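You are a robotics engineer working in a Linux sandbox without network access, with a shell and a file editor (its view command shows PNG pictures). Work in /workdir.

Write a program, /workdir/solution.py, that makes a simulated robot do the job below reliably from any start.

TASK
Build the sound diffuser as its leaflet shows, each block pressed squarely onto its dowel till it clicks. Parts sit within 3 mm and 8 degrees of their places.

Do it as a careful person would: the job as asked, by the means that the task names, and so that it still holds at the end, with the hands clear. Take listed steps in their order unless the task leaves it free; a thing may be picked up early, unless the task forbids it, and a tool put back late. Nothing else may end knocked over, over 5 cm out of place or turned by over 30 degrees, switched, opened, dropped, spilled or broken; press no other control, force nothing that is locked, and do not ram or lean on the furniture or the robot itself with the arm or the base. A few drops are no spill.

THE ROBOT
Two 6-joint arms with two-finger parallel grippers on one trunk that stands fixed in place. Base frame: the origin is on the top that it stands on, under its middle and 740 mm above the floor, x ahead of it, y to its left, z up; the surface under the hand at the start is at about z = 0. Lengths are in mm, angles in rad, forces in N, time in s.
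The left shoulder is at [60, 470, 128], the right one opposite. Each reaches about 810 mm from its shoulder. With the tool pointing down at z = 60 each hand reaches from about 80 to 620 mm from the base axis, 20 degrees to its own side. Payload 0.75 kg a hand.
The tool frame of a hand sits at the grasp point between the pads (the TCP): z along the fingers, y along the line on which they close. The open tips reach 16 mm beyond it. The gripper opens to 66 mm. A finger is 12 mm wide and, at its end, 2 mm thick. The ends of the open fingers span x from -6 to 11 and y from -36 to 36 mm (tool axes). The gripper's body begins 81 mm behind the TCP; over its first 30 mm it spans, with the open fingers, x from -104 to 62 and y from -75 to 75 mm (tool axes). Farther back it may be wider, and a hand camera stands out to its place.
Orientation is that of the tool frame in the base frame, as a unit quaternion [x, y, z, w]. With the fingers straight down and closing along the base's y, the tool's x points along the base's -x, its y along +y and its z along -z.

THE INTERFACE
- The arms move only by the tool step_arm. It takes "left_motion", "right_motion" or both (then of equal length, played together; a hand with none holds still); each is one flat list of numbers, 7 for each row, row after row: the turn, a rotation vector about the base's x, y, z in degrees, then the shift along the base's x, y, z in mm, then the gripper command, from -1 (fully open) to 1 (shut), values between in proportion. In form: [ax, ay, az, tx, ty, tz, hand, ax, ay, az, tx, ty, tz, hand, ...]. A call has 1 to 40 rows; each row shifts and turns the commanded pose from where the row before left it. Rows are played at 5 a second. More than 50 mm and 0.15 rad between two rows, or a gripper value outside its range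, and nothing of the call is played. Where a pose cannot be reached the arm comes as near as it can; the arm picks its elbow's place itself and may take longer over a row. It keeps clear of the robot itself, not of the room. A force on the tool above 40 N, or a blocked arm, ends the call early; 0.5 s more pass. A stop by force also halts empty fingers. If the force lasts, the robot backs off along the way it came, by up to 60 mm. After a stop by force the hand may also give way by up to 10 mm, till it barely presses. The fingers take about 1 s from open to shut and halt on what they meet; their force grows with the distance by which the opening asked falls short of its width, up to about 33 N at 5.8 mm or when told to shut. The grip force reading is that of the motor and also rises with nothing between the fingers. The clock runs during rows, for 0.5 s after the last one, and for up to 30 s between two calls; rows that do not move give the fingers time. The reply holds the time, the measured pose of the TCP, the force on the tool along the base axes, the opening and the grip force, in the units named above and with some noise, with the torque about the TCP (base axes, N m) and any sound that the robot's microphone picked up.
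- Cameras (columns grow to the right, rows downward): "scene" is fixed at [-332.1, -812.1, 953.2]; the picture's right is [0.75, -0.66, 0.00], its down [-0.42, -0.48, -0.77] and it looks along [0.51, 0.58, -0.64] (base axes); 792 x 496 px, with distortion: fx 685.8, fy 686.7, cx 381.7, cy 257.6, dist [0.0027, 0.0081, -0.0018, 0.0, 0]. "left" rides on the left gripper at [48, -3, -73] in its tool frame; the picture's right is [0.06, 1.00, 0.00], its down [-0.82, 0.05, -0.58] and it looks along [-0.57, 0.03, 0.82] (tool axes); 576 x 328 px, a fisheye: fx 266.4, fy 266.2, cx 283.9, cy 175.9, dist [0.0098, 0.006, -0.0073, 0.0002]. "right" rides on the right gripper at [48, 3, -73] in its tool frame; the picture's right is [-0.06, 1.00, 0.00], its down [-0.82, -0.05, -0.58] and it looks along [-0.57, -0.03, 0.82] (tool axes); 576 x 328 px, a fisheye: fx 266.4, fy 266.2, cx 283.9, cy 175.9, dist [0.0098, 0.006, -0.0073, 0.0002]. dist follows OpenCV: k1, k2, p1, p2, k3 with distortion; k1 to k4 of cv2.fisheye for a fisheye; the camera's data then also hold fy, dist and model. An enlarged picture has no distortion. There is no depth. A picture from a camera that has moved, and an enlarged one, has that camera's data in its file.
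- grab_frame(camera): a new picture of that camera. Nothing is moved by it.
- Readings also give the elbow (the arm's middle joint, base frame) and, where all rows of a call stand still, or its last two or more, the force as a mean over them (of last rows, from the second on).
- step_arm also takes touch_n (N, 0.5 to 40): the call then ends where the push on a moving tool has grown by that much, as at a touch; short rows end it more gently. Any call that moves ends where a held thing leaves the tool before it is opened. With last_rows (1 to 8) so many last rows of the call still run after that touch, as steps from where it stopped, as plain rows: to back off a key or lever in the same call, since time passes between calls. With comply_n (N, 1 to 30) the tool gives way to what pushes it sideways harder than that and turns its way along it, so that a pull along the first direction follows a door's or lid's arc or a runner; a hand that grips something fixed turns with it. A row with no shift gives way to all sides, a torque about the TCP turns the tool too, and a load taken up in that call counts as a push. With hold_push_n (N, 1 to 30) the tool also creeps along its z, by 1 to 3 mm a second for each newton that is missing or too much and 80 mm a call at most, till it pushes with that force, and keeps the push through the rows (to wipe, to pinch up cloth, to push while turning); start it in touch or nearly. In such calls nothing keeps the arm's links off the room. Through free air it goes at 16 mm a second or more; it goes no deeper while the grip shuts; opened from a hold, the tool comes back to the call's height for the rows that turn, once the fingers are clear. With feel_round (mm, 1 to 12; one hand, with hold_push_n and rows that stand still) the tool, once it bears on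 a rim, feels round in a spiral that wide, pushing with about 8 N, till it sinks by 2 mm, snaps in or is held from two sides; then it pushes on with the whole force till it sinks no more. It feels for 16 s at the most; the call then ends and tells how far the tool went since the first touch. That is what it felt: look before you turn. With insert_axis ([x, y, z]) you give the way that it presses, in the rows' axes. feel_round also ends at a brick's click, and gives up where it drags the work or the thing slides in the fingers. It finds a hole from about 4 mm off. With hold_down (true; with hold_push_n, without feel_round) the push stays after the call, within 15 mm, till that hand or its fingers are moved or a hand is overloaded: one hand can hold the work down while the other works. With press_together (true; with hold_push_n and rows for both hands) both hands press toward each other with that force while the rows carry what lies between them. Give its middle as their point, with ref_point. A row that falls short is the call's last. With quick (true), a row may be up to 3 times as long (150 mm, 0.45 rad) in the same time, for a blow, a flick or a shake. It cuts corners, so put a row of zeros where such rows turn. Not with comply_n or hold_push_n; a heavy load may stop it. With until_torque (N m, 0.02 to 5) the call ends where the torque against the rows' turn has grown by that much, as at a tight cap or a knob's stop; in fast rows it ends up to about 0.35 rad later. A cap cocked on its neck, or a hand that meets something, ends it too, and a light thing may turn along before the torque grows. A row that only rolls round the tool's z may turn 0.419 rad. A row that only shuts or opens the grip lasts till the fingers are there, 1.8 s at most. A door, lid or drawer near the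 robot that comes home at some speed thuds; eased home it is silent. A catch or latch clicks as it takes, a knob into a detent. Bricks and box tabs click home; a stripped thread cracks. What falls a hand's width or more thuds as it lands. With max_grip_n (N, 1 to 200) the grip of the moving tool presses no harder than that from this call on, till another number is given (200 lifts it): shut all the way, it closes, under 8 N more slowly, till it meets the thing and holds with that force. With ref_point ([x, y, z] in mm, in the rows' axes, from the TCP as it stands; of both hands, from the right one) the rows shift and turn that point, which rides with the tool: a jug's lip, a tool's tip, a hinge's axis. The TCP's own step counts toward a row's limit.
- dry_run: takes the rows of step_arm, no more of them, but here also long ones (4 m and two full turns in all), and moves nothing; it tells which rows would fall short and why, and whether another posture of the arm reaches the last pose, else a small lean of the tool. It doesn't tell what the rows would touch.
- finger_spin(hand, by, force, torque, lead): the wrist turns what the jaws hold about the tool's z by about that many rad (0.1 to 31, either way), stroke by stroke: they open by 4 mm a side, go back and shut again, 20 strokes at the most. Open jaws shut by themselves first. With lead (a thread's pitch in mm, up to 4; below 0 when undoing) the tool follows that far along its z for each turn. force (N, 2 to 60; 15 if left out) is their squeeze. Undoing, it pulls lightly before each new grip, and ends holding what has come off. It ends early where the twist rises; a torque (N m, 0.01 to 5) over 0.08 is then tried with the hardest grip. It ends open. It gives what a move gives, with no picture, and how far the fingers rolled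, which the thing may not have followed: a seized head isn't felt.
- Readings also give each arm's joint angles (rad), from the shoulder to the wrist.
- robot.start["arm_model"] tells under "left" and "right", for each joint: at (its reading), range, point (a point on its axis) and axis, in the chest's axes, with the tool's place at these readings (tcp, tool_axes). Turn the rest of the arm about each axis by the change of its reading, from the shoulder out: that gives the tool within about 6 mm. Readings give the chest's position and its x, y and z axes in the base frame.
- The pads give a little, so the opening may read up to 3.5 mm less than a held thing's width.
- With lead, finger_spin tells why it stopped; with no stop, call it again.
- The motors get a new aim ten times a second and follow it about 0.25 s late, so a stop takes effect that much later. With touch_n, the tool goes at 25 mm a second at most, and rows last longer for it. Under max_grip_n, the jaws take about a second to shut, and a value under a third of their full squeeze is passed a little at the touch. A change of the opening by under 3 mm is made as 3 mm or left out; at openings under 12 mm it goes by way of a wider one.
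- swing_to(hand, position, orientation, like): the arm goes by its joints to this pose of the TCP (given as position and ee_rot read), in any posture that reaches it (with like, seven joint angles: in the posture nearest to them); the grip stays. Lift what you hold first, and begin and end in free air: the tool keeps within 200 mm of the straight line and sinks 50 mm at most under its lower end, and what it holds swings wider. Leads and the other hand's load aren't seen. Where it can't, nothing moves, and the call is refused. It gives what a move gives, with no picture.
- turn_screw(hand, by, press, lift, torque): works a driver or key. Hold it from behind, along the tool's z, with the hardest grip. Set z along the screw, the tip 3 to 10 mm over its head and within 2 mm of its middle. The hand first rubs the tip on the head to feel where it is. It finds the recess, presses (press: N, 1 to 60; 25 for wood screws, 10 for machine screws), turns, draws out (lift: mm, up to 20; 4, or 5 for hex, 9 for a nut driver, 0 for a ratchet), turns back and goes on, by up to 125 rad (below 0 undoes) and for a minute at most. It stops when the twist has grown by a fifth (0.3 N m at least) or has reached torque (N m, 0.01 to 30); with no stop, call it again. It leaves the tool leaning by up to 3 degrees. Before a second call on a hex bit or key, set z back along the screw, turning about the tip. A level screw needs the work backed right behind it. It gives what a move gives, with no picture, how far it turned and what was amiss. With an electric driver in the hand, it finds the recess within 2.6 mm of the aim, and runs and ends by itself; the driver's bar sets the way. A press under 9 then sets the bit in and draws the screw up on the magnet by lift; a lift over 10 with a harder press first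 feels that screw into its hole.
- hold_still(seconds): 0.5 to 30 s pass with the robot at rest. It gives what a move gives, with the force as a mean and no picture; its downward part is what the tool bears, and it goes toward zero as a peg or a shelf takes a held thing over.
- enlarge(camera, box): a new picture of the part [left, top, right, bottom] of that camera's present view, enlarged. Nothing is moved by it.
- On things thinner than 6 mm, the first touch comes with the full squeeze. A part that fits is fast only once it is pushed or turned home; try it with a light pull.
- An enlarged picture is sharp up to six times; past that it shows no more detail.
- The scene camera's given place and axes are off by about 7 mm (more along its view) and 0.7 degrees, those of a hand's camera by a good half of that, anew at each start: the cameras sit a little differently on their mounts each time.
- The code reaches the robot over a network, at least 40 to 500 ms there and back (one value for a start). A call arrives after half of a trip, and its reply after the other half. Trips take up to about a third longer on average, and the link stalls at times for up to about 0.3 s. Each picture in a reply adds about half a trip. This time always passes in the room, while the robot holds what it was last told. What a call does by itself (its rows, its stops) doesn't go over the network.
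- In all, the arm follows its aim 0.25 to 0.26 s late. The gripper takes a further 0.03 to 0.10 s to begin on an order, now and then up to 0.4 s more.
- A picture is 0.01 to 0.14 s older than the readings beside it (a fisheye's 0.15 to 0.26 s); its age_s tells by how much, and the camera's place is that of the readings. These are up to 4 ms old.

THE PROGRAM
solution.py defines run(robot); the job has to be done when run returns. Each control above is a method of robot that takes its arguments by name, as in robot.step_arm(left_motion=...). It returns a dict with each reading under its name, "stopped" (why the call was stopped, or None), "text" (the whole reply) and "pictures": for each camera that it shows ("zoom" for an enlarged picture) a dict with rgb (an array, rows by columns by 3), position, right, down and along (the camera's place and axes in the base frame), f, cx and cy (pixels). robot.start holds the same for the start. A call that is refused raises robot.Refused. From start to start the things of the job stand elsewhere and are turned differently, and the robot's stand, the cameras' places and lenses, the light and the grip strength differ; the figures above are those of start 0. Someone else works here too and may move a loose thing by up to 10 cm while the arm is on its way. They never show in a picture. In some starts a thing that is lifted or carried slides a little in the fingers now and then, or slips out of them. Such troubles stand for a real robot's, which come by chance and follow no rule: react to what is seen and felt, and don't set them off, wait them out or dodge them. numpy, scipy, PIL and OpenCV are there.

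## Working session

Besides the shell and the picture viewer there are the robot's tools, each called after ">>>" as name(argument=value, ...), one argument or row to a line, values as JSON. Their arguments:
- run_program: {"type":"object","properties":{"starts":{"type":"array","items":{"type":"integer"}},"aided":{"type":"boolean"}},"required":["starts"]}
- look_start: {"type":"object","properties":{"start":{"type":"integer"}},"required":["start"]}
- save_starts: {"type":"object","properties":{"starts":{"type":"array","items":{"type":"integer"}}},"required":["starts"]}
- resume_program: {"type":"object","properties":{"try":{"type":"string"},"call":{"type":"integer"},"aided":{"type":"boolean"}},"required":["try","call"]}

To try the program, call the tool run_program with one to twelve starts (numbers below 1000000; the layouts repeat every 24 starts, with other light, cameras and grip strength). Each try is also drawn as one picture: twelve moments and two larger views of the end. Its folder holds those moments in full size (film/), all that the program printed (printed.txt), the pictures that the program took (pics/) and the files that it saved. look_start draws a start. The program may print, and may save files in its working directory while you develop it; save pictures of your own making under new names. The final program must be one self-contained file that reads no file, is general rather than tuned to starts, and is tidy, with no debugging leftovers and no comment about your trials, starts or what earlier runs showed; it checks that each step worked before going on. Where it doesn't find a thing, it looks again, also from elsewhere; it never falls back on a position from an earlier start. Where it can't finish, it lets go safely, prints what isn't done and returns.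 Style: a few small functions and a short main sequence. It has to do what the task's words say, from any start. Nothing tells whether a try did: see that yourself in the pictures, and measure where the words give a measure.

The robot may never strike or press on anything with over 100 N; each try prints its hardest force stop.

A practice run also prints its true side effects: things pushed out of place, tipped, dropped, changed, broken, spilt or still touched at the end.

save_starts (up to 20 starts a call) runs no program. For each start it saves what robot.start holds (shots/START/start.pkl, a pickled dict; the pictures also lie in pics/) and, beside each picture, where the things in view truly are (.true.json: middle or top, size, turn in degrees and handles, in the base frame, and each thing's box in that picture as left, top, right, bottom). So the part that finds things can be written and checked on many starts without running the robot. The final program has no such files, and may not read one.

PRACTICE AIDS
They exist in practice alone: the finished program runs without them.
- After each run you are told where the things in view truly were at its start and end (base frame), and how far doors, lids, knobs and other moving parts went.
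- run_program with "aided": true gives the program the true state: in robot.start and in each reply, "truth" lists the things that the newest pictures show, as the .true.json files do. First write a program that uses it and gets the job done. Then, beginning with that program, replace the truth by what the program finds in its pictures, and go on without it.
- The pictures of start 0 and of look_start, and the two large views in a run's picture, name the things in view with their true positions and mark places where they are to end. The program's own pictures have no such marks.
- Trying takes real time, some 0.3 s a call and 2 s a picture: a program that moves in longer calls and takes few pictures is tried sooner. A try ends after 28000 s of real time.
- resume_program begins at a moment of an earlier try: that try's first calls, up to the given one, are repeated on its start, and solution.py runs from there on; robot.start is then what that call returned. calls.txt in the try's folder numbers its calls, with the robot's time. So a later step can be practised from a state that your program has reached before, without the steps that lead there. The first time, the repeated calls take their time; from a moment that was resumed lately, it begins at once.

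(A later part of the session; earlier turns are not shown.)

>>> run_program(
  starts=[26,27,28,29,30,31,32,33,34,45],
  aided=true,
)

```text
start 26: the program ran to its end; ended at 690 s after 406 calls; force stops 0; side effects: none; picture: runs/017_start26/film.png
truly, at the start (base frame, mm): diffuser panel middle [375.0, -80.0, 25.0], turned -90.0 degrees; red diffuser block middle [458.0, 262.0, 31.0], turned -4.0 degrees; yellow diffuser block middle [350.0, -358.0, 34.0], turned -66.0 degrees; black diffuser block middle [385.0, 114.0, 31.0], turned 13.0 degrees; white diffuser block middle [242.0, 127.0, 24.0], turned 87.0 degrees; teal diffuser block middle [329.0, -433.0, 31.0], turned 74.0 degrees; white diffuser block middle [369.0, 330.0, 24.0], turned 127.0 degrees; black diffuser block middle [467.0, -259.0, 31.0], turned -114.0 degrees; teal diffuser block middle [462.0, 331.0, 31.0], turned 111.0 degrees; red diffuser block middle [475.0, -365.0, 54.0], turned -98.0 degrees; yellow diffuser block middle [498.0, -455.0, 34.0], turned -93.0 degrees; teal diffuser block middle [387.0, -262.0, 31.0], turned -59.0 degrees; white diffuser block middle [297.0, 214.0, 24.0], turned -98.0 degrees; yellow diffuser block middle [315.0, -285.0, 34.0], turned -97.0 degrees; black diffuser block middle [482.0, 187.0, 31.0], turned 3.0 degrees; red diffuser block middle [230.0, 247.0, 31.0], turned -166.0 degrees
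truly, at the end (base frame, mm): diffuser panel middle [375.0, -80.0, 25.0], turned -90.0 degrees; red diffuser block middle [458.0, 262.0, 31.0], turned -5.0 degrees; yellow diffuser block middle [350.0, -358.0, 34.0], turned -66.0 degrees; black diffuser block middle [385.0, 114.0, 31.0], turned 12.0 degrees; white diffuser block middle [383.0, 12.0, 42.0], turned -89.0 degrees; teal diffuser block middle [329.0, -433.0, 31.0], turned 74.0 degrees; white diffuser block middle [363.0, 354.0, 21.0], turned 94.0 degrees; black diffuser block middle [467.0, -259.0, 31.0], turned -114.0 degrees; teal diffuser block middle [462.0, 331.0, 31.0], turned 117.0 degrees; red diffuser block middle [475.0, -365.0, 54.0], turned -98.0 degrees; yellow diffuser block middle [498.0, -455.0, 34.0], turned -93.0 degrees; teal diffuser block middle [387.0, -262.0, 31.0], turned -60.0 degrees; white diffuser block middle [337.0, -34.0, 42.0], turned 91.0 degrees; yellow diffuser block middle [315.0, -285.0, 34.0], turned -97.0 degrees; black diffuser block middle [482.0, 187.0, 31.0], turned -7.0 degrees; red diffuser block middle [229.0, 248.0, 31.0], turned -164.0 degrees
Setback: the left arm stopped in row 7 (left hand): the held thing left the tool; the commanded pose is now the measured one
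Setback: the panel is not to be seen
Setback: the panel is not to be seen
Setback: the panel is not to be seen
Setback: the panel is not to be seen
Setback: the panel is not to be seen
Setback: the panel is not to be seen
Setback: the panel is not to be seen
Giving up: the white block for row 1, place 4 will not go home
Not done: the red block in row 1, place 1 is not on its dowel.
Not done: the yellow block in row 1, place 2 is not on its dowel.
Not done: the black block in row 1, place 3 is not on its dowel.
Not done: the white block in row 1, place 4 is not on its dowel.
Not done: the teal block in row 1, place 5 is not on its dowel.
Not done: the black block in row 2, place 2 is not on its dowel.
Not done: the teal block in row 2, place 3 is not on its dowel.
Not done: the red block in row 2, place 4 is not on its dowel.
Not done: the yellow block in row 2, place 5 is not on its dowel.
Not done: the teal block in row 3, place 1 is not on its dowel.
Not done: the yellow block in row 3, place 3 is not on its dowel.
Not done: the black block in row 3, place 4 is not on its dowel.
Not done: the red block in row 3, place 5 is not on its dowel.
2 of 15 blocks have clicked home.

start 27: the program ran to its end; ended at 1493 s after 938 calls; force stops 2, the hardest at 46 N; side effects: dif block0 is still touched; picture: runs/017_start27/film.png
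truly, at the start (base frame, mm): diffuser panel middle [375.0, -80.0, 25.0], turned -90.0 degrees; red diffuser block middle [483.0, 221.0, 31.0], turned -10.0 degrees; yellow diffuser block middle [367.0, -388.0, 34.0], turned -64.0 degrees; black diffuser block middle [405.0, 240.0, 31.0], turned 21.0 degrees; white diffuser block middle [227.0, 58.0, 24.0], turned -3.0 degrees; teal diffuser block middle [379.0, -260.0, 31.0], turned 70.0 degrees; white diffuser block middle [460.0, 357.0, 20.0], turned 102.0 degrees; black diffuser block middle [495.0, -301.0, 31.0], turned 46.0 degrees; teal diffuser block middle [315.0, 300.0, 31.0], turned -168.0 degrees; red diffuser block middle [475.0, -365.0, 54.0], turned -98.0 degrees; yellow diffuser block middle [514.0, -202.0, 34.0], turned 147.0 degrees; teal diffuser block middle [408.0, -489.0, 31.0], turned -92.0 degrees; white diffuser block middle [231.0, 234.0, 24.0], turned 98.0 degrees; yellow diffuser block middle [315.0, -285.0, 34.0], turned -97.0 degrees; black diffuser block middle [475.0, 125.0, 64.0], turned -81.0 degrees; red diffuser block middle [395.0, 152.0, 31.0], turned 34.0 degrees
truly, at the end (base frame, mm): diffuser panel middle [373.0, -82.0, 25.0], turned -90.0 degrees; red diffuser block middle [285.0, 431.0, 305.0], turned 123.0 degrees; yellow diffuser block middle [335.0, -82.0, 52.0], turned 0.0 degrees; black diffuser block middle [404.0, 243.0, 31.0], turned 23.0 degrees; white diffuser block middle [381.0, 10.0, 42.0], turned -90.0 degrees; teal diffuser block middle [381.0, -82.0, 62.0], turned -91.0 degrees; white diffuser block middle [427.0, -128.0, 42.0], turned -180.0 degrees; black diffuser block middle [496.0, -301.0, 31.0], turned 47.0 degrees; teal diffuser block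 middle [335.0, 10.0, 62.0], turned 90.0 degrees; red diffuser block middle [427.0, 10.0, 72.0], turned 1.0 degrees; yellow diffuser block middle [381.0, -174.0, 52.0], turned -1.0 degrees; teal diffuser block middle [427.0, -174.0, 62.0], turned -90.0 degrees; white diffuser block middle [335.0, -36.0, 42.0], turned 91.0 degrees; yellow diffuser block middle [427.0, -36.0, 52.0], turned -180.0 degrees; black diffuser block middle [475.0, 125.0, 64.0], turned -81.0 degrees; red diffuser block middle [381.0, -128.0, 72.0], turned -90.0 degrees
Setback: the teal block is no longer where it was
Setback: the teal block is no longer where it was
Setback: the teal block is no longer where it was
Setback: the left arm stopped in row 2 (left hand): the force on the tool passed its limit at 43 N (the readings are from after the stop); the commanded pose is now the measured one
Setback: the left arm stopped in row 2 (left hand): the force on the tool passed its limit at 46 N (the readings are from after the stop); the commanded pose is now the measured one
Setback: no place for the red block
Setback: no place for the red block
Setback: no place for the red block
Setback: no place for the red block
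Setback: no place for the red block
Setback: no place for the red block
Giving up: the red block for row 3, place 5 will not go home
Not done: the black block in row 1, place 3 is not on its dowel.
Not done: the black block in row 2, place 2 is not on its dowel.
Not done: the black block in row 3, place 4 is not on its dowel.
Not done: the red block in row 3, place 5 is not on its dowel.
11 of 15 blocks have clicked home.

start 28: the program ran to its end; ended at 1789 s after 1206 calls; force stops 1, the hardest at 47 N; side effects: none; picture: runs/017_start28/film.png
truly, at the start (base frame, mm): diffuser panel middle [420.0, 90.0, 23.0], turned 93.0 degrees; red diffuser block middle [431.0, 360.0, 54.0], turned -99.0 degrees; yellow diffuser block middle [466.0, -360.0, 30.0], turned 93.0 degrees; black diffuser block middle [425.0, 474.0, 31.0], turned 72.0 degrees; white diffuser block middle [183.0, 254.0, 24.0], turned 118.0 degrees; teal diffuser block middle [286.0, -260.0, 31.0], turned 165.0 degrees; white diffuser block middle [247.0, 464.0, 24.0], turned -41.0 degrees; black diffuser block middle [424.0, -99.0, 31.0], turned -7.0 degrees; teal diffuser block middle [367.0, 404.0, 31.0], turned 70.0 degrees; red diffuser block middle [441.0, -210.0, 54.0], turned -97.0 degrees; yellow diffuser block middle [363.0, -291.0, 34.0], turned -81.0 degrees; teal diffuser block middle [442.0, -290.0, 44.0], turned -86.0 degrees; white diffuser block middle [280.0, 277.0, 24.0], turned -125.0 degrees; yellow diffuser block middle [280.0, -133.0, 34.0], turned -96.0 degrees; black diffuser block middle [453.0, 297.0, 31.0], turned -7.0 degrees; red diffuser block middle [365.0, 314.0, 31.0], turned 48.0 degrees
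truly, at the end (base frame, mm): diffuser panel middle [417.0, 91.0, 23.0], turned 93.0 degrees; red diffuser block middle [369.0, -4.0, 72.0], turned 93.0 degrees; yellow diffuser block middle [404.0, 182.0, 51.0], turned 93.0 degrees; black diffuser block middle [453.0, 139.0, 81.0], turned -87.0 degrees; white diffuser block middle [458.0, 47.0, 41.0], turned 94.0 degrees; teal diffuser block middle [410.0, 90.0, 61.0], turned -86.0 degrees; white diffuser block middle [414.0, -2.0, 41.0], turned -87.0 degrees; black diffuser block middle [364.0, 88.0, 82.0], turned 3.0 degrees; teal diffuser block middle [358.0, 180.0, 62.0], turned -176.0 degrees; red diffuser block middle [450.0, 185.0, 71.0], turned -87.0 degrees; yellow diffuser block middle [366.0, 42.0, 52.0], turned 93.0 degrees; teal diffuser block middle [461.0, 1.0, 61.0], turned -88.0 degrees; white diffuser block middle [361.0, 134.0, 42.0], turned -87.0 degrees; yellow diffuser block middle [455.0, 93.0, 51.0], turned 3.0 degrees; black diffuser block middle [412.0, 44.0, 81.0], turned 3.0 degrees; red diffuser block middle [407.0, 136.0, 71.0], turned -86.0 degrees
Setback: the white block is no longer where it was
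Setback: the left arm stopped in row 2 (left hand): the force on the tool passed its limit at 47 N (the readings are from after the stop); the commanded pose is now the measured one
15 of 15 blocks have clicked home.

start 29: the program ran to its end; ended at 2092 s after 1301 calls; force stops 1, the hardest at 40 N; side effects: none; picture: runs/017_start29/film.png
truly, at the start (base frame, mm): diffuser panel middle [416.0, -57.0, 25.0], turned -175.0 degrees; red diffuser block middle [324.0, 336.0, 31.0], turned -120.0 degrees; yellow diffuser block middle [358.0, -326.0, 34.0], turned -156.0 degrees; black diffuser block middle [478.0, 344.0, 64.0], turned -88.0 degrees; white diffuser block middle [248.0, 101.0, 24.0], turned -6.0 degrees; teal diffuser block middle [410.0, -227.0, 44.0], turned -98.0 degrees; white diffuser block middle [508.0, 217.0, 24.0], turned 6.0 degrees; black diffuser block middle [490.0, -226.0, 64.0], turned -87.0 degrees; teal diffuser block middle [336.0, 251.0, 31.0], turned -110.0 degrees; red diffuser block middle [423.0, -401.0, 31.0], turned -47.0 degrees; yellow diffuser block middle [342.0, -409.0, 34.0], turned 112.0 degrees; teal diffuser block middle [505.0, -370.0, 31.0], turned -22.0 degrees; white diffuser block middle [239.0, 192.0, 24.0], turned 166.0 degrees; yellow diffuser block middle [326.0, -244.0, 34.0], turned -99.0 degrees; black diffuser block middle [445.0, 246.0, 31.0], turned 79.0 degrees; red diffuser block middle [415.0, 151.0, 31.0], turned 119.0 degrees
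truly, at the end (base frame, mm): diffuser panel middle [413.0, -60.0, 25.0], turned -175.0 degrees; red diffuser block middle [318.0, -30.0, 72.0], turned -175.0 degrees; yellow diffuser block middle [463.0, -110.0, 52.0], turned -85.0 degrees; black diffuser block middle [364.0, -26.0, 82.0], turned -85.0 degrees; white diffuser block middle [456.0, -18.0, 42.0], turned -85.0 degrees; teal diffuser block middle [502.0, -14.0, 62.0], turned -176.0 degrees; white diffuser block middle [372.0, -117.0, 42.0], turned -85.0 degrees; black diffuser block middle [460.0, -64.0, 82.0], turned -86.0 degrees; teal diffuser block middle [414.0, -68.0, 62.0], turned 5.0 degrees; red diffuser block middle [509.0, -106.0, 72.0], turned -177.0 degrees; yellow diffuser block middle [322.0, -75.0, 52.0], turned 96.0 degrees; teal diffuser block middle [326.0, -121.0, 62.0], turned -84.0 degrees; white diffuser block middle [505.0, -60.0, 42.0], turned 95.0 degrees; yellow diffuser block middle [410.0, -22.0, 52.0], turned -175.0 degrees; black diffuser block middle [418.0, -114.0, 82.0], turned 95.0 degrees; red diffuser block middle [368.0, -72.0, 72.0], turned -175.0 degrees
Setback: the fingers missed the yellow block
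Setback: the right arm stopped in row 2 (right hand): the force on the tool passed its limit at 40 N (the readings are from after the stop); the commanded pose is now the measured one
Setback: the black block is no longer where it was
Setback: the black block is no longer where it was
Setback: the black block is no longer where it was
15 of 15 blocks have clicked home.

start 30: the program ran to its end; ended at 1441 s after 779 calls; force stops 0; side effects: none; picture: runs/017_start30/film.png
truly, at the start (base frame, mm): diffuser panel middle [366.0, -4.0, 25.0], turned -88.0 degrees; red diffuser block middle [455.0, 320.0, 31.0], turned -116.0 degrees; yellow diffuser block middle [398.0, -288.0, 34.0], turned -82.0 degrees; black diffuser block middle [267.0, 363.0, 31.0], turned -28.0 degrees; white diffuser block middle [211.0, 251.0, 24.0], turned 162.0 degrees; teal diffuser block middle [462.0, -288.0, 31.0], turned 175.0 degrees; white diffuser block middle [368.0, 344.0, 24.0], turned 18.0 degrees; black diffuser block middle [474.0, -204.0, 64.0], turned -86.0 degrees; teal diffuser block middle [464.0, 209.0, 31.0], turned 108.0 degrees; red diffuser block middle [496.0, -364.0, 31.0], turned -72.0 degrees; yellow diffuser block middle [377.0, -358.0, 34.0], turned -39.0 degrees; teal diffuser block middle [501.0, -90.0, 31.0], turned -12.0 degrees; white diffuser block middle [308.0, 244.0, 24.0], turned -76.0 degrees; yellow diffuser block middle [315.0, -230.0, 34.0], turned -70.0 degrees; black diffuser block middle [461.0, 415.0, 31.0], turned 75.0 degrees; red diffuser block middle [385.0, 171.0, 31.0], turned -175.0 degrees
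truly, at the end (base frame, mm): diffuser panel middle [366.0, -4.0, 25.0], turned -88.0 degrees; red diffuser block middle [455.0, 320.0, 31.0], turned -116.0 degrees; yellow diffuser block middle [378.0, -95.0, 52.0], turned 92.0 degrees; black diffuser block middle [267.0, 363.0, 31.0], turned -28.0 degrees; white diffuser block middle [326.0, 41.0, 42.0], turned -88.0 degrees; teal diffuser block middle [374.0, -3.0, 62.0], turned 92.0 degrees; white diffuser block middle [422.0, -47.0, 42.0], turned -88.0 degrees; black diffuser block middle [474.0, -204.0, 64.0], turned -86.0 degrees; teal diffuser block middle [424.0, -93.0, 62.0], turned -87.0 degrees; red diffuser block middle [496.0, -364.0, 31.0], turned -68.0 degrees; yellow diffuser block middle [328.0, -5.0, 52.0], turned -178.0 degrees; teal diffuser block middle [501.0, -90.0, 31.0], turned -19.0 degrees; white diffuser block middle [370.0, 89.0, 42.0], turned -179.0 degrees; yellow diffuser block middle [418.0, 45.0, 52.0], turned -178.0 degrees; black diffuser block middle [461.0, 415.0, 31.0], turned 75.0 degrees; red diffuser block middle [385.0, 171.0, 31.0], turned -176.0 degrees
Setback: the teal block is no longer where it was
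Setback: no teal block can be taken
Setback: no teal block can be taken
Setback: no teal block can be taken
Setback: no teal block can be taken
Setback: no teal block can be taken
Setback: no teal block can be taken
Setback: no teal block can be taken
Setback: no teal block can be taken
Giving up: the teal block for row 3, place 1 will not go home
Not done: the red block in row 1, place 1 is not on its dowel.
Not done: the black block in row 1, place 3 is not on its dowel.
Not done: the black block in row 2, place 2 is not on its dowel.
Not done: the red block in row 2, place 4 is not on its dowel.
Not done: the teal block in row 3, place 1 is not on its dowel.
Not done: the black block in row 3, place 4 is not on its dowel.
Not done: the red block in row 3, place 5 is not on its dowel.
8 of 15 blocks have clicked home.

start 31: the program ran to its end; ended at 1990 s after 1327 calls; force stops 0; side effects: none; picture: runs/017_start31/film.png
truly, at the start (base frame, mm): diffuser panel middle [397.0, 11.0, 25.0], turned -180.0 degrees; red diffuser block middle [499.0, 315.0, 31.0], turned -14.0 degrees; yellow diffuser block middle [410.0, -264.0, 34.0], turned -93.0 degrees; black diffuser block middle [489.0, 413.0, 31.0], turned 77.0 degrees; white diffuser block middle [288.0, 224.0, 24.0], turned 95.0 degrees; teal diffuser block middle [460.0, -187.0, 31.0], turned -79.0 degrees; white diffuser block middle [338.0, 400.0, 24.0], turned 103.0 degrees; black diffuser block middle [472.0, -283.0, 31.0], turned -79.0 degrees; teal diffuser block middle [405.0, 308.0, 44.0], turned -96.0 degrees; red diffuser block middle [446.0, -393.0, 31.0], turned -102.0 degrees; yellow diffuser block middle [363.0, -375.0, 34.0], turned 107.0 degrees; teal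 diffuser block middle [271.0, -331.0, 31.0], turned -46.0 degrees; white diffuser block middle [260.0, 324.0, 24.0], turned -130.0 degrees; yellow diffuser block middle [313.0, -169.0, 34.0], turned -172.0 degrees; black diffuser block middle [481.0, 224.0, 64.0], turned -84.0 degrees; red diffuser block middle [464.0, 149.0, 31.0], turned 167.0 degrees
truly, at the end (base frame, mm): diffuser panel middle [394.0, 13.0, 25.0], turned -179.0 degrees; red diffuser block middle [348.0, 5.0, 72.0], turned 91.0 degrees; yellow diffuser block middle [302.0, 4.0, 52.0], turned 91.0 degrees; black diffuser block middle [348.0, 51.0, 82.0], turned -179.0 degrees; white diffuser block middle [440.0, 52.0, 42.0], turned -90.0 degrees; teal diffuser block middle [303.0, -42.0, 62.0], turned -179.0 degrees; white diffuser block middle [486.0, 6.0, 42.0], turned 1.0 degrees; black diffuser block middle [395.0, -41.0, 82.0], turned 91.0 degrees; teal diffuser block middle [486.0, 52.0, 62.0], turned -178.0 degrees; red diffuser block middle [302.0, 50.0, 72.0], turned -89.0 degrees; yellow diffuser block middle [394.0, 51.0, 52.0], turned 91.0 degrees; teal diffuser block middle [394.0, 5.0, 62.0], turned 0.0 degrees; white diffuser block middle [349.0, -41.0, 42.0], turned -179.0 degrees; yellow diffuser block middle [441.0, -40.0, 52.0], turned 91.0 degrees; black diffuser block middle [440.0, 6.0, 82.0], turned -89.0 degrees; red diffuser block middle [487.0, -39.0, 72.0], turned -90.0 degrees
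Setback: the fingers met something at the teal block
Setback: the fingers met something at the teal block
Setback: the fingers met something at the teal block
Setback: the fingers met something at the teal block
Setback: the black block is no longer where it was
15 of 15 blocks have clicked home.

start 32: the program ran to its end; ended at 1758 s after 983 calls; force stops 0; side effects: dif block8 is still touched; picture: runs/017_start32/film.png
truly, at the start (base frame, mm): diffuser panel middle [365.0, -109.0, 25.0], turned -177.0 degrees; red diffuser block middle [370.0, 32.0, 31.0], turned -29.0 degrees; yellow diffuser block middle [323.0, -446.0, 34.0], turned -49.0 degrees; black diffuser block middle [360.0, 150.0, 31.0], turned 164.0 degrees; white diffuser block middle [217.0, 135.0, 24.0], turned 114.0 degrees; teal diffuser block middle [387.0, -366.0, 31.0], turned -173.0 degrees; white diffuser block middle [299.0, 275.0, 24.0], turned 43.0 degrees; black diffuser block middle [475.0, -285.0, 64.0], turned -88.0 degrees; teal diffuser block middle [393.0, 250.0, 31.0], turned 12.0 degrees; red diffuser block middle [506.0, -371.0, 31.0], turned 14.0 degrees; yellow diffuser block middle [396.0, -498.0, 34.0], turned 153.0 degrees; teal diffuser block middle [496.0, -453.0, 31.0], turned -25.0 degrees; white diffuser block middle [217.0, 58.0, 24.0], turned 59.0 degrees; yellow diffuser block middle [344.0, -273.0, 34.0], turned 149.0 degrees; black diffuser block middle [462.0, 84.0, 31.0], turned 104.0 degrees; red diffuser block middle [479.0, 193.0, 31.0], turned 104.0 degrees
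truly, at the end (base frame, mm): diffuser panel middle [365.0, -109.0, 25.0], turned -177.0 degrees; red diffuser block middle [460.0, -159.0, 72.0], turned -87.0 degrees; yellow diffuser block middle [414.0, -161.0, 52.0], turned -88.0 degrees; black diffuser block middle [360.0, 150.0, 31.0], turned 165.0 degrees; white diffuser block middle [410.0, -69.0, 42.0], turned 92.0 degrees; teal diffuser block middle [456.0, -67.0, 62.0], turned -88.0 degrees; white diffuser block middle [322.0, -165.0, 42.0], turned 92.0 degrees; black diffuser block middle [476.0, -285.0, 64.0], turned -88.0 degrees; teal diffuser block middle [366.0, -117.0, 62.0], turned -87.0 degrees; red diffuser block middle [243.0, -447.0, 271.0], turned -158.0 degrees; yellow diffuser block middle [274.0, -121.0, 52.0], turned 4.0 degrees; teal diffuser block middle [276.0, -167.0, 62.0], turned -88.0 degrees; white diffuser block middle [458.0, -113.0, 42.0], turned 92.0 degrees; yellow diffuser block middle [364.0, -71.0, 52.0], turned 3.0 degrees; black diffuser block middle [463.0, 84.0, 31.0], turned 108.0 degrees; red diffuser block middle [272.0, -75.0, 72.0], turned -177.0 degrees
Setback: the teal block did not come down on level ground
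Setback: the teal block did not come down on level ground
Setback: the teal block did not come down on level ground
Setback: the red block did not come down on level ground
Setback: the red block did not come down on level ground
Setback: no place for the red block
Setback: no place for the red block
Setback: no place for the red block
Setback: no place for the red block
Setback: no place for the red block
Setback: no place for the red block
Setback: no place for the red block
Setback: no place for the red block
Giving up: the red block for row 2, place 4 will not go home
Not done: the black block in row 1, place 3 is not on its dowel.
Not done: the black block in row 2, place 2 is not on its dowel.
Not done: the red block in row 2, place 4 is not on its dowel.
Not done: the black block in row 3, place 4 is not on its dowel.
11 of 15 blocks have clicked home.

start 33: the program ran to its end; ended at 1948 s after 1143 calls; force stops 0; side effects: none; picture: runs/017_start33/film.png
truly, at the start (base frame, mm): diffuser panel middle [362.0, -11.0, 25.0], turned 171.0 degrees; red diffuser block middle [499.0, 410.0, 27.0], turned 90.0 degrees; yellow diffuser block middle [316.0, -387.0, 34.0], turned -162.0 degrees; black diffuser block middle [382.0, 370.0, 31.0], turned 96.0 degrees; white diffuser block middle [315.0, 175.0, 24.0], turned -94.0 degrees; teal diffuser block middle [383.0, -199.0, 31.0], turned 71.0 degrees; white diffuser block middle [473.0, 263.0, 24.0], turned -60.0 degrees; black diffuser block middle [508.0, -325.0, 31.0], turned -15.0 degrees; teal diffuser block middle [275.0, 334.0, 31.0], turned -28.0 degrees; red diffuser block middle [392.0, -319.0, 31.0], turned 16.0 degrees; yellow diffuser block middle [414.0, -413.0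, 34.0], turned 72.0 degrees; teal diffuser block middle [501.0, -426.0, 31.0], turned -6.0 degrees; white diffuser block middle [246.0, 168.0, 24.0], turned 173.0 degrees; yellow diffuser block middle [315.0, -235.0, 34.0], turned -97.0 degrees; black diffuser block middle [475.0, 175.0, 64.0], turned -81.0 degrees; red diffuser block middle [394.0, 230.0, 31.0], turned 153.0 degrees
truly, at the end (base frame, mm): diffuser panel middle [361.0, -11.0, 25.0], turned 171.0 degrees; red diffuser block middle [314.0, -12.0, 72.0], turned 170.0 degrees; yellow diffuser block middle [269.0, -5.0, 52.0], turned 169.0 degrees; black diffuser block middle [382.0, 370.0, 31.0], turned 97.0 degrees; white diffuser block middle [413.0, 19.0, 42.0], turned -10.0 degrees; teal diffuser block middle [458.0, 11.0, 62.0], turned -99.0 degrees; white diffuser block middle [307.0, -57.0, 42.0], turned -99.0 degrees; black diffuser block middle [508.0, -325.0, 31.0], turned -15.0 degrees; teal diffuser block middle [262.0, -50.0, 62.0], turned -100.0 degrees; red diffuser block middle [443.0, -79.0, 72.0], turned 170.0 degrees; yellow diffuser block middle [367.0, 26.0, 52.0], turned -9.0 degrees; teal diffuser block middle [360.0, -19.0, 62.0], turned -100.0 degrees; white diffuser block middle [451.0, -34.0, 42.0], turned 171.0 degrees; yellow diffuser block middle [398.0, -72.0, 52.0], turned 171.0 degrees; black diffuser block middle [475.0, 175.0, 64.0], turned -81.0 degrees; red diffuser block middle [86.0, 59.0, 22.0], turned 52.0 degrees
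Setback: the yellow block is no longer where it was
Setback: the right arm stopped in row 7 (right hand): the held thing left the tool; the commanded pose is now the measured one
Setback: no red block is to be seen
Setback: no red block is to be seen
Setback: no red block is to be seen
Setback: no red block is to be seen
Setback: no red block is to be seen
Setback: no red block is to be seen
Setback: no red block is to be seen
Setback: no red block is to be seen
Giving up: the red block for row 3, place 5 will not go home
Not done: the black block in row 1, place 3 is not on its dowel.
Not done: the black block in row 2, place 2 is not on its dowel.
Not done: the black block in row 3, place 4 is not on its dowel.
Not done: the red block in row 3, place 5 is not on its dowel.
11 of 15 blocks have clicked home.

start 34: the program ran to its end; ended at 1024 s after 573 calls; force stops 2, the hardest at 41 N; side effects: none; picture: runs/017_start34/film.png
truly, at the start (base frame, mm): diffuser panel middle [362.0, 65.0, 25.0], turned 11.0 degrees; red diffuser block middle [459.0, 378.0, 31.0], turned -57.0 degrees; yellow diffuser block middle [370.0, -199.0, 34.0], turned 180.0 degrees; black diffuser block middle [443.0, 497.0, 31.0], turned 110.0 degrees; white diffuser block middle [201.0, 392.0, 24.0], turned 177.0 degrees; teal diffuser block middle [288.0, -248.0, 31.0], turned 152.0 degrees; white diffuser block middle [338.0, 488.0, 24.0], turned -97.0 degrees; black diffuser block middle [437.0, -124.0, 64.0], turned -87.0 degrees; teal diffuser block middle [358.0, 373.0, 31.0], turned -105.0 degrees; red diffuser block middle [459.0, -266.0, 31.0], turned 20.0 degrees; yellow diffuser block middle [387.0, -267.0, 34.0], turned 110.0 degrees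; teal diffuser block middle [265.0, -315.0, 31.0], turned -144.0 degrees; white diffuser block middle [229.0, 308.0, 24.0], turned -21.0 degrees; yellow diffuser block middle [290.0, -176.0, 34.0], turned 92.0 degrees; black diffuser block middle [431.0, 286.0, 64.0], turned -80.0 degrees; red diffuser block middle [347.0, 234.0, 31.0], turned -1.0 degrees
truly, at the end (base frame, mm): diffuser panel middle [362.0, 65.0, 25.0], turned 11.0 degrees; red diffuser block middle [459.0, 378.0, 31.0], turned -57.0 degrees; yellow diffuser block middle [370.0, -199.0, 34.0], turned 180.0 degrees; black diffuser block middle [443.0, 497.0, 31.0], turned 108.0 degrees; white diffuser block middle [397.0, 127.0, 42.0], turned 101.0 degrees; teal diffuser block middle [288.0, -248.0, 31.0], turned 152.0 degrees; white diffuser block middle [316.0, 561.0, 24.0], turned 137.0 degrees; black diffuser block middle [437.0, -124.0, 64.0], turned -87.0 degrees; teal diffuser block middle [359.0, 373.0, 31.0], turned -105.0 degrees; red diffuser block middle [459.0, -266.0, 31.0], turned 19.0 degrees; yellow diffuser block middle [387.0, -267.0, 34.0], turned 110.0 degrees; teal diffuser block middle [265.0, -315.0, 31.0], turned -143.0 degrees; white diffuser block middle [324.0, 19.0, 42.0], turned -169.0 degrees; yellow diffuser block middle [290.0, -176.0, 34.0], turned 92.0 degrees; black diffuser block middle [431.0, 286.0, 64.0], turned -80.0 degrees; red diffuser block middle [347.0, 234.0, 31.0], turned -1.0 degrees
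Setback: the left arm stopped in row 2 (left hand): the force on the tool passed its limit at 40 N (the readings are from after the stop); the commanded pose is now the measured one
Setback: the left arm stopped in row 2 (left hand): the force on the tool passed its limit at 41 N (the readings are from after the stop); the commanded pose is now the measured one
Setback: the white block did not come down on level ground
Setback: the left arm stopped in row 6 (left hand): the held thing left the tool; the commanded pose is now the measured one
Setback: the white block is no longer where it was
Setback: the white block is no longer where it was
Setback: the white block is no longer where it was
Setback: the white block is no longer where it was
Setback: the white block is no longer where it was
Setback: the white block is no longer where it was
Setback: the white block is no longer where it was
Setback: the white block is no longer where it was
Giving up: the white block for row 2, place 1 will not go home
Not done: the red block in row 1, place 1 is not on its dowel.
Not done: the yellow block in row 1, place 2 is not on its dowel.
Not done: the black block in row 1, place 3 is not on its dowel.
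Not done: the teal block in row 1, place 5 is not on its dowel.
Not done: the white block in row 2, place 1 is not on its dowel.
Not done: the black block in row 2, place 2 is not on its dowel.
Not done: the teal block in row 2, place 3 is not on its dowel.
Not done: the red block in row 2, place 4 is not on its dowel.
Not done: the yellow block in row 2, place 5 is not on its dowel.
Not done: the teal block in row 3, place 1 is not on its dowel.
Not done: the yellow block in row 3, place 3 is not on its dowel.
Not done: the black block in row 3, place 4 is not on its dowel.
Not done: the red block in row 3, place 5 is not on its dowel.
2 of 15 blocks have clicked home.

start 45: the program ran to its end; ended at 243 s after 136 calls; force stops 1, the hardest at 48 N; side effects: dif block3 is still touched; picture: runs/017_start45/film.png
truly, at the start (base frame, mm): diffuser panel middle [367.0, 19.0, 25.0], turned -89.0 degrees; red diffuser block middle [381.0, 323.0, 31.0], turned -4.0 degrees; yellow diffuser block middle [498.0, 35.0, 34.0], turned -1.0 degrees; black diffuser block middle [289.0, 395.0, 31.0], turned 120.0 degrees; white diffuser block middle [290.0, 223.0, 24.0], turned 5.0 degrees; teal diffuser block middle [319.0, -308.0, 31.0], turned 147.0 degrees; white diffuser block middle [384.0, 384.0, 24.0], turned -82.0 degrees; black diffuser block middle [401.0, -216.0, 31.0], turned -144.0 degrees; teal diffuser block middle [449.0, 373.0, 31.0], turned 7.0 degrees; red diffuser block middle [497.0, -298.0, 31.0], turned -64.0 degrees; yellow diffuser block middle [505.0, -197.0, 34.0], turned 26.0 degrees; teal diffuser block middle [458.0, -385.0, 31.0], turned -85.0 degrees; white diffuser block middle [299.0, 319.0, 24.0],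 turned 69.0 degrees; yellow diffuser block middle [324.0, -188.0, 34.0], turned 123.0 degrees; black diffuser block middle [486.0, 210.0, 31.0], turned -21.0 degrees; red diffuser block middle [363.0, 217.0, 31.0], turned 38.0 degrees
truly, at the end (base frame, mm): diffuser panel middle [367.0, 19.0, 25.0], turned -89.0 degrees; red diffuser block middle [381.0, 323.0, 31.0], turned -4.0 degrees; yellow diffuser block middle [498.0, 35.0, 34.0], turned -1.0 degrees; black diffuser block middle [289.0, 395.0, 31.0], turned 120.0 degrees; white diffuser block middle [274.0, 431.0, 291.0], turned -23.0 degrees; teal diffuser block middle [319.0, -308.0, 31.0], turned 147.0 degrees; white diffuser block middle [384.0, 384.0, 24.0], turned -82.0 degrees; black diffuser block middle [401.0, -216.0, 31.0], turned -145.0 degrees; teal diffuser block middle [449.0, 373.0, 31.0], turned 7.0 degrees; red diffuser block middle [497.0, -298.0, 31.0], turned -64.0 degrees; yellow diffuser block middle [505.0, -197.0, 34.0], turned 26.0 degrees; teal diffuser block middle [458.0, -385.0, 31.0], turned -85.0 degrees; white diffuser block middle [299.0, 319.0, 24.0], turned 69.0 degrees; yellow diffuser block middle [324.0, -188.0, 34.0], turned 123.0 degrees; black diffuser block middle [486.0, 210.0, 31.0], turned -36.0 degrees; red diffuser block middle [363.0, 217.0, 31.0], turned 39.0 degrees
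Setback: the panel is no longer where it was
Setback: the white block did not come down on level ground
Setback: the left arm stopped in row 2 (left hand): the force on the tool passed its limit at 48 N (the readings are from after the stop); the commanded pose is now the measured one
Setback: no place for the white block
Setback: no place for the white block
Setback: no place for the white block
Setback: no place for the white block
Setback: no place for the white block
Giving up: the white block for row 1, place 4 will not go home
Not done: the red block in row 1, place 1 is not on its dowel.
Not done: the yellow block in row 1, place 2 is not on its dowel.
Not done: the black block in row 1, place 3 is not on its dowel.
Not done: the white block in row 1, place 4 is not on its dowel.
Not done: the teal block in row 1, place 5 is not on its dowel.
Not done: the white block in row 2, place 1 is not on its dowel.
Not done: the black block in row 2, place 2 is not on its dowel.
Not done: the teal block in row 2, place 3 is not on its dowel.
Not done: the red block in row 2, place 4 is not on its dowel.
Not done: the yellow block in row 2, place 5 is not on its dowel.
Not done: the teal block in row 3, place 1 is not on its dowel.
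Not done: the white block in row 3, place 2 is not on its dowel.
Not done: the yellow block in row 3, place 3 is not on its dowel.
Not done: the black block in row 3, place 4 is not on its dowel.
Not done: the red block in row 3, place 5 is not on its dowel.
0 of 15 blocks have clicked home.
```

```bash
cd /workdir; for s in 26 45 34; do echo "=== $s"; cut -c1-170 runs/017_start$s/out.txt | head -75; done
```

```text
=== 26
46 empty_hands
80 survey 15 of 15 rss 233
80 --- dowel 5 white sim 169 real 212 cpu 24
82  hole 0.00
82 take left white S [228.3 116.8  28.8] tilt -2/3 open 66.0 cost 0.3 grasp [-0.  0. 15.]
85  confirm [ 0.  -0.   0.7 -0.2]
95  held q0.67 [ 2.1 -0.8 -0.1 -0.7] gap 43.0
95 seat [366.3   0.7  60.4] tilt -1/-2
97  held q0.72 [-1.9  0.2 -0.4  0.8] gap 43.0
98  panel q0.51 [ 0.3 -0.1 -0.6]
109  lowered True in 11 [-0.3 -0.1  0.2  1.4  0.2  0.4]
111  press 14 calls 2 clicked True dz -2.0
113 --- dowel 11 white sim 241 real 309 cpu 27
115  hole 0.00
115 take left white S [285.4 204.4  24.2] tilt -15/1 open 66.0 cost 0.8 grasp [ 2.6 -0.  14.7]
118  confirm [ 0.1  0.3 -0.6  0.3]
128  held q0.57 [-0.4 -1.6 -1.4  0.5] gap 43.0
128 seat [319.1 -44.6  63.5] tilt -13/-2
130  held q0.73 [-1.4  0.3  0.4 -0.1] gap 43.0
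131  panel q0.56 [-0.3  0.8 -0.1]
145  lowered True in 14 [-0.1  0.4 -0.2  0.4  0.3  0.7]
147  press 14 calls 2 clicked True dz -2.3
150 --- dowel 3 white sim 302 real 390 cpu 30
152  hole 0.00
152 take left white S [359.6 320.   18.2] tilt 0/0 open 66.0 cost 1.8 grasp [-0. -0. 15.]
155  confirm [-0.5 -0.1 -1.7  0. ]
164 >>> Setback: the left arm stopped in row 7 (left hand): the held thing left the tool; the commanded pose is now the measured one
164 empty_hands
200  panel q0.21 [-0.5 -1.3  0.7]
200  panel q0.16 [-1.4  1.1 -7.7]
200  panel q0.10 [-1.2  2.  -7.1]
200 >>> Setback: the panel is not to be seen
200 empty_hands
234  panel q0.22 [ 0.6  0.6 -0. ]
234  panel q0.15 [ 0.4 -4.1 -7.5]
234  panel q0.10 [-1.5  2.1 -7.2]
234 >>> Setback: the panel is not to be seen
234 empty_hands
268  panel q0.22 [-0.1 -0.1 -0.3]
268  panel q0.17 [-0.8 -5.6 -7.4]
268  panel q0.11 [-1.5  1.  -7.1]
268 >>> Setback: the panel is not to be seen
268 empty_hands
302  panel q0.23 [-0.1 -0.1 -0. ]
302  panel q0.14 [-3.  -2.  -6.3]
302  panel q0.11 [-0.6  1.2 -6. ]
302 >>> Setback: the panel is not to be seen
302 empty_hands
336  panel q0.23 [-0.1 -0.2  0. ]
336  panel q0.17 [-1.2 -1.  -7.4]
336  panel q0.11 [ 0.3  1.9 -5.2]
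336 >>> Setback: the panel is not to be seen
336 empty_hands
370  panel q0.22 [0.3 0.7 0.2]
370  panel q0.14 [-3.5 -0.7 -6.1]
370  panel q0.11 [-1.3  2.9 -7.1]
370 >>> Setback: the panel is not to be seen
370 empty_hands
404  panel q0.23 [-0.4 -0.4 -0. ]
404  panel q0.14 [-0.2  1.1 -7.9]
404  panel q0.11 [-0.2 -4.9 -5.1]
404 >>> Setback: the panel is not to be seen
404 >>> Giving up: the white block for row 1, place 4 will not go home
404 empty_hands
406 >>> Not done: the red block in row 1, place 1 is not on its dowel.
406 >>> Not done: the yellow block in row 1, place 2 is not on its dowel.
406 >>> Not done: the black block in row 1, place 3 is not on its dowel.
406 >>> Not done: the white block in row 1, place 4 is not on its dowel.
406 >>> Not done: the teal block in row 1, place 5 is not on its dowel.
406 >>> Not done: the black block in row 2, place 2 is not on its dowel.
406 >>> Not done: the teal block in row 2, place 3 is not on its dowel.
406 >>> Not done: the red block in row 2, place 4 is not on its dowel.
406 >>> Not done: the yellow block in row 2, place 5 is not on its dowel.
406 >>> Not done: the teal block in row 3, place 1 is not on its dowel.
406 >>> Not done: the yellow block in row 3, place 3 is not on its dowel.
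=== 45
45 empty_hands
79 survey 15 of 15 rss 231
79 --- dowel 3 white sim 152 real 217 cpu 23
81  hole 0.00
81 take left white S [286.9 229.4  22.4] tilt -15/0 open 66.0 cost 0.7 grasp [ 2.6  0.  14.7]
83  confirm [ 1.5  0.2 -0.7 -0.4]
93  held q0.85 [ 0.6 -0.6 -0.5  0.9] gap 43.2
93 seat [419.4 -19.8  55.4] tilt -15/0
95  held q0.77 [-2.  -0.   0.1  0.1] gap 43.2
96  panel q0.26 [ 0.8 -0.4  1.7]
96 >>> Setback: the panel is no longer where it was
96 empty_hands
97 set_down [154.  230.4  15. ] tilt -13/0
99  held q0.65 [ 2.  -0.1 -0.2  0. ] gap 43.2
113 >>> Setback: the white block did not come down on level ground
113 empty_hands
114 set_down [153.  340.3  15. ] tilt -15/0
116  held q0.77 [  0.   -2.9   0.2 -10.5] gap 43.0
128 >>> Setback: the left arm stopped in row 2 (left hand): the force on the tool passed its limit at 48 N (the readings are from after the stop); the commanded pose is n
128 empty_hands
129 >>> Setback: no place for the white block
129 empty_hands
130 >>> Setback: no place for the white block
130 empty_hands
131 >>> Setback: no place for the white block
131 empty_hands
132 >>> Setback: no place for the white block
132 empty_hands
133 >>> Setback: no place for the white block
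133 >>> Giving up: the white block for row 1, place 4 will not go home
133 empty_hands
136 >>> Not done: the red block in row 1, place 1 is not on its dowel.
136 >>> Not done: the yellow block in row 1, place 2 is not on its dowel.
136 >>> Not done: the black block in row 1, place 3 is not on its dowel.
136 >>> Not done: the white block in row 1, place 4 is not on its dowel.
136 >>> Not done: the teal block in row 1, place 5 is not on its dowel.
136 >>> Not done: the white block in row 2, place 1 is not on its dowel.
136 >>> Not done: the black block in row 2, place 2 is not on its dowel.
136 >>> Not done: the teal block in row 2, place 3 is not on its dowel.
136 >>> Not done: the red block in row 2, place 4 is not on its dowel.
136 >>> Not done: the yellow block in row 2, place 5 is not on its dowel.
136 >>> Not done: the teal block in row 3, place 1 is not on its dowel.
136 >>> Not done: the white block in row 3, place 2 is not on its dowel.
136 >>> Not done: the yellow block in row 3, place 3 is not on its dowel.
136 >>> Not done: the black block in row 3, place 4 is not on its dowel.
136 >>> Not done: the red block in row 3, place 5 is not on its dowel.
136 >>> 0 of 15 blocks have clicked home.
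=== 34
46 empty_hands
80 survey 15 of 15 rss 233
80 --- dowel 11 white sim 161 real 226 cpu 23
82  hole 0.00
82 take left white S [227.1 310.2  23. ] tilt 0/0 open 66.0 cost 0.3 grasp [-0. -0. 15.]
84  confirm [-0.3  0.5 -0.2 -0. ]
94  held q0.50 [35.6 13.7 -1.2 -9.2] gap 42.9
94 seat [315.4  18.4  52.4] tilt -35/0
96  held q0.54 [18.4 -6.4  1.5 -1.9] gap 42.9
97  panel q0.56 [-0.2 -0.3  1.5]
101  stall 4.2 from call 97 off [ 0.6 -0.9  4.2]
101  lowered False in 4 [-0.6 -0.2  0.1  0.6 -0.7 21.7]
103  held q0.61 [-0.3 -1.2 -0.1 -0.8] gap 42.9
104  panel q0.73 [-0.2 -0.3 -0.4]
107  stall 5.7 from call 104 off [-1.1  0.4  5.7]
107  lowered False in 3 [ 0.4 -0.1 -0.7 -1.2  0.3 23.2]
109  held q0.56 [ 6.7 -6.3  0.8  4.7] gap 42.9
110  panel q0.62 [0.  0.3 0.3]
114 >>> Setback: the left arm stopped in row 2 (left hand): the force on the tool passed its limit at 40 N (the readings are from after the stop); the commanded pose is n
114 empty_hands
115 set_down [280. 399.  31.] tilt 30/0
118  held q0.46 [-5.1 -3.5 -2.2  9.7] gap 42.9
131 >>> Setback: the left arm stopped in row 2 (left hand): the force on the tool passed its limit at 41 N (the readings are from after the stop); the commanded pose is n
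131 empty_hands
132 set_down [280. 399.  31.] tilt 35/0
134  held q0.77 [-2.5 -6.4  1.6  6.7] gap 42.9
145 >>> Setback: the white block did not come down on level ground
145 empty_hands
146 set_down [280. 399.  31.] tilt 38/0
148  held q0.50 [21.1 10.7 -0.1 -2.9] gap 42.9
164  stall 1.1 from call 153 off [-2.8  4.7  1.1]
200  panel q0.51 [ 0.4 -0.3 -2.1]
200  panel q0.50 [-0.6 -0.8 -1.2]
200  panel q0.28 [ 1.5 -1.1 -2.1]
200 survey 15 of 15 rss 236
200 --- dowel 11 white sim 333 real 463 cpu 40
202  hole 0.00
202 take left white S [335.8 489.7  23.3] tilt 0/0 open 66.0 cost 0.5 grasp [ 0. -0. 15.]
204  confirm [-0.2  1.9  0.7  0.2]
214  held q0.73 [-1.1 -0.8 -1.6 -0.6] gap 43.2
214 seat [322.   19.8  54.2] tilt 1/0
215 >>> Setback: the left arm stopped in row 6 (left hand): the held thing left the tool; the commanded pose is now the measured one
215 empty_hands
251  panel q0.59 [-0.2 -0.   0.1]
251  panel q0.57 [-0.7 -0.9 -1.3]
251  panel q0.26 [ 1.7 -1.3 -2.5]
251 survey 15 of 15 rss 236
251 --- dowel 11 white sim 418 real 560 cpu 56
253  hole 0.00
253 take left white S [279.3 396.   24. ] tilt 0/0 open 66.0 cost 0.6 grasp [ 0.  0. 10.]
255  confirm [-1.2  1.   1.4 -0.6]
265  held q0.74 [0.4 0.1 1.9 0.1] gap 42.9
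265 seat [320.4  20.1  49.6] tilt 0/0
268  held q0.78 [-0.5  0.1  0.2 -0. ] gap 42.9
269  panel q0.60 [0.1 1.3 2.2]
277  lowered True in 8 [ 0.1 -0.  -0.4 -1.4 -1.4  0.3]
281  press 14 calls 4 clicked True dz -2.1
283 --- dowel 3 white sim 482 real 642 cpu 57
285  hole 0.01
285 take left white S [198.7 394.4  21.9] tilt 15/0 open 66.0 cost 1.7 grasp [-2.6  0.  14.7]
288  confirm [ 0.3  1.1 -0.3  0.5]
298  held q0.54 [ 5.6  2.6 -2.4 -3. ] gap 43.2
298 seat [397.3 129.3  52.4] tilt 9/0
300  held q0.98 [-5.8 -2.6  1.3  1.7] gap 43.2
301  panel q0.66 [ 0.  -1.3 -1.8]
310  lowered True in 9 [-0.4  0.2  0.2  1.3  0.   0.9]
312  press 14 calls 2 clicked True dz -1.2
314 --- dowel 5 white sim 525 real 699 cpu 59
316  hole 0.02
316 take left white L [313.5 562.7  25.7] tilt -45/0 open 66.0 cost 2.2 grasp [-3.5  0.   8.5]
319 >>> Setback: the white block is no longer where it was
319 empty_hands
353  panel q0.47 [-0.   0.6 -0.9]
353  panel q0.47 [-0.6 -0.2 -1.9]
353  panel q0.20 [ 3.6 -0.9 -3.9]
```

```bash
cd /workdir; ctx(){ grep -n -B$2 -A$3 ">>> Setback" runs/017_start$1/out.txt | cut -d- -f2- | cut -c1-140 | grep -v "Not done" | head -$4; }; echo == 27; ctx 27 7 1 90; echo == 28; ctx 28 8 3 40; echo == 29; ctx 29 6 1 60
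```

```text
== 27
409  held q0.89 [ 0.2 -0.1  1.5  0.8] gap 43.0
409 seat [337.6   8.8  82.6] tilt 0/0
411  held q0.86 [ 0.   0.  -0.3  0.1] gap 43.0
412  panel q0.46 [ 0.4  0.5 -0.4]
429  lowered True in 17 [ 0.4 -0.2 -0.1  0.   0.4  0.7]
431  press 14 calls 2 clicked True dz -2.1
433 --- dowel 7 teal sim 703 real 883 cpu 57
102:436 >>> Setback: the teal block is no longer where it was
436 empty_hands
471  panel q0.50 [-0.4 -0.2  0. ]
471  panel q0.49 [-0.6  2.6 -1.1]
471  panel q0.15 [-0.3  0.9  0. ]
471 survey 8 of 8 rss 237
471 --- dowel 7 teal sim 761 real 1009 cpu 70
109:474 >>> Setback: the teal block is no longer where it was
474 empty_hands
507  panel q0.50 [ 0. -0. -0.]
507  panel q0.48 [-0.6 -1.4 -1.1]
507  panel q0.16 [-0.7  0.5 -0.1]
507 survey 8 of 8 rss 243
507 --- dowel 7 teal sim 823 real 1102 cpu 83
116:510 >>> Setback: the teal block is no longer where it was
510 empty_hands
-
882 --- dowel 14 red sim 1404 real 1841 cpu 119
884  hole 0.59
884 take left red L [488.  214.8  30.5] tilt 15/12 open 56.0 cost 5.0 grasp [-28.    0.5  -2.5]
888  confirm [ 1.6 -0.9  1.4 -0.5]
898  held q0.82 [ 7.9 -3.1  0.1  2.6] gap 43.7
898 set_down [285.  282.1  31. ] tilt 7/3
900  held q0.83 [-0.2  0.6 -0.1 -0.3] gap 43.7
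205:914 >>> Setback: the left arm stopped in row 2 (left hand): the force on the tool passed its limit at 43 N (the readings are from after 
914 empty_hands
916 set_down [151.5 196.4  22. ] tilt 7/4
918  held q0.78 [ 0.8  0.8  0.1 -5.6] gap 43.7
209:929 >>> Setback: the left arm stopped in row 2 (left hand): the force on the tool passed its limit at 46 N (the readings are from after 
929 empty_hands
211:930 >>> Setback: no place for the red block
930 empty_hands
213:931 >>> Setback: no place for the red block
931 empty_hands
215:932 >>> Setback: no place for the red block
932 empty_hands
217:933 >>> Setback: no place for the red block
933 empty_hands
219:934 >>> Setback: no place for the red block
934 empty_hands
221:935 >>> Setback: no place for the red block
935 >>> Giving up: the red block for row 3, place 5 will not go home
== 28
98  held q0.77 [ 0.8 -0.1  0.2 -0.3] gap 43.2
99  panel q0.55 [ 0.  -0.5  0.7]
108  stall 1.1 from call 101 off [ 0.2 -1.2  1.1]
112  lowered True in 13 [-0.1  0.1  0.1  0.5 -1.4  0.4]
114  press 14 calls 2 clicked True dz -1.5
116 --- dowel 11 white sim 218 real 284 cpu 28
118  hole 0.01
118 take left white S [272.1 277.6  24.3] tilt -30/0 open 66.0 cost 2.5 grasp [ 5.  -0.  13.7]
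17:121 >>> Setback: the white block is no longer where it was
121 empty_hands
155  panel q0.45 [0.  0.5 0. ]
155  panel q0.45 [ 1.2  0.9 -1.1]
-
155 survey 14 of 14 rss 235
155 --- dowel 11 white sim 276 real 357 cpu 43
157  hole 0.00
157 take left white S [272.  277.5  23.9] tilt -30/0 open 66.0 cost 2.6 grasp [ 5.  -0.  13.7]
159  confirm [-0.2  0.9  0.  -0.7]
169  held q0.78 [ 0.1 -0.9 -0.5 -0.4] gap 43.2
169 set_down [232. 395.  24.] tilt -30/0
171  held q0.68 [-1.6 -0.2  0.3  1.3] gap 43.2
30:185 >>> Setback: the left arm stopped in row 2 (left hand): the force on the tool passed its limit at 47 N (the readings are from after t
185 empty_hands
186 set_down [232.  -1.  24.] tilt -28/0
188  held q0.86 [ 0.8 -3.5 -0.5 -9.2] gap 42.8
== 29
295  lowered True in 16 [-0.4 -0.1 -0.2  0.5  0.4  1. ]
298  press 14 calls 3 clicked True dz -1.8
300 --- dowel 1 yellow sim 507 real 677 cpu 36
302  hole 0.01
302 take right yellow S [ 353.4 -326.1   33.2] tilt 0/0 open 66.0 cost 0.0 grasp [-0.  0. 14.]
305  confirm [ 0.5 -0.3  1.2 -0.6]
65:315 >>> Setback: the fingers missed the yellow block
315 empty_hands
-
646  hole 0.75
646 take right red L [ 417.9 -399.8   30.2] tilt 0/0 open 66.0 cost 3.6 grasp [-29.   0.   5.]
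649  confirm [ 0.   0.4  1.2 -0.1]
659  held q0.79 [ 0.4  0.1 -0.2 -1. ] gap 43.1
659 set_down [ 304. -365.   31.] tilt -1/0
661  held q0.80 [-0.4 -0.2 -0.1  0.7] gap 43.1
150:676 >>> Setback: the right arm stopped in row 2 (right hand): the force on the tool passed its limit at 40 N (the readings are from afte
676 empty_hands
-
960  held q0.91 [-0.   0.1 -0.1 -0.1] gap 43.3
961  panel q0.53 [ 0.  -0.3  0.3]
1001  stall 1.4 from call 995 off [1.7 0.9 1.4]
1001  lowered True in 40 [ 0.1 -0.6  0.3  1.2  0.8  1.4]
1003  press 14 calls 2 clicked True dz -2.5
1006 --- dowel 13 black sim 1612 real 1958 cpu 100
223:1009 >>> Setback: the black block is no longer where it was
1009 empty_hands
1044  panel q0.53 [-0.  -0.3 -0.7]
1044  panel q0.51 [-0.8  3.2  1.8]
1044  panel q0.28 [ 1.   3.7 -2. ]
1044 survey 2 of 2 rss 250
1044 --- dowel 13 black sim 1670 real 2023 cpu 109
230:1046 >>> Setback: the black block is no longer where it was
1046 empty_hands
1080  panel q0.53 [-0. -0.  0.]
1080  panel q0.52 [1.1 3.4 1.8]
1080  panel q0.26 [ 0.9  3.4 -2. ]
1080 survey 2 of 2 rss 254
1080 --- dowel 13 black sim 1731 real 2088 cpu 118
237:1082 >>> Setback: the black block is no longer where it was
1082 empty_hands
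```

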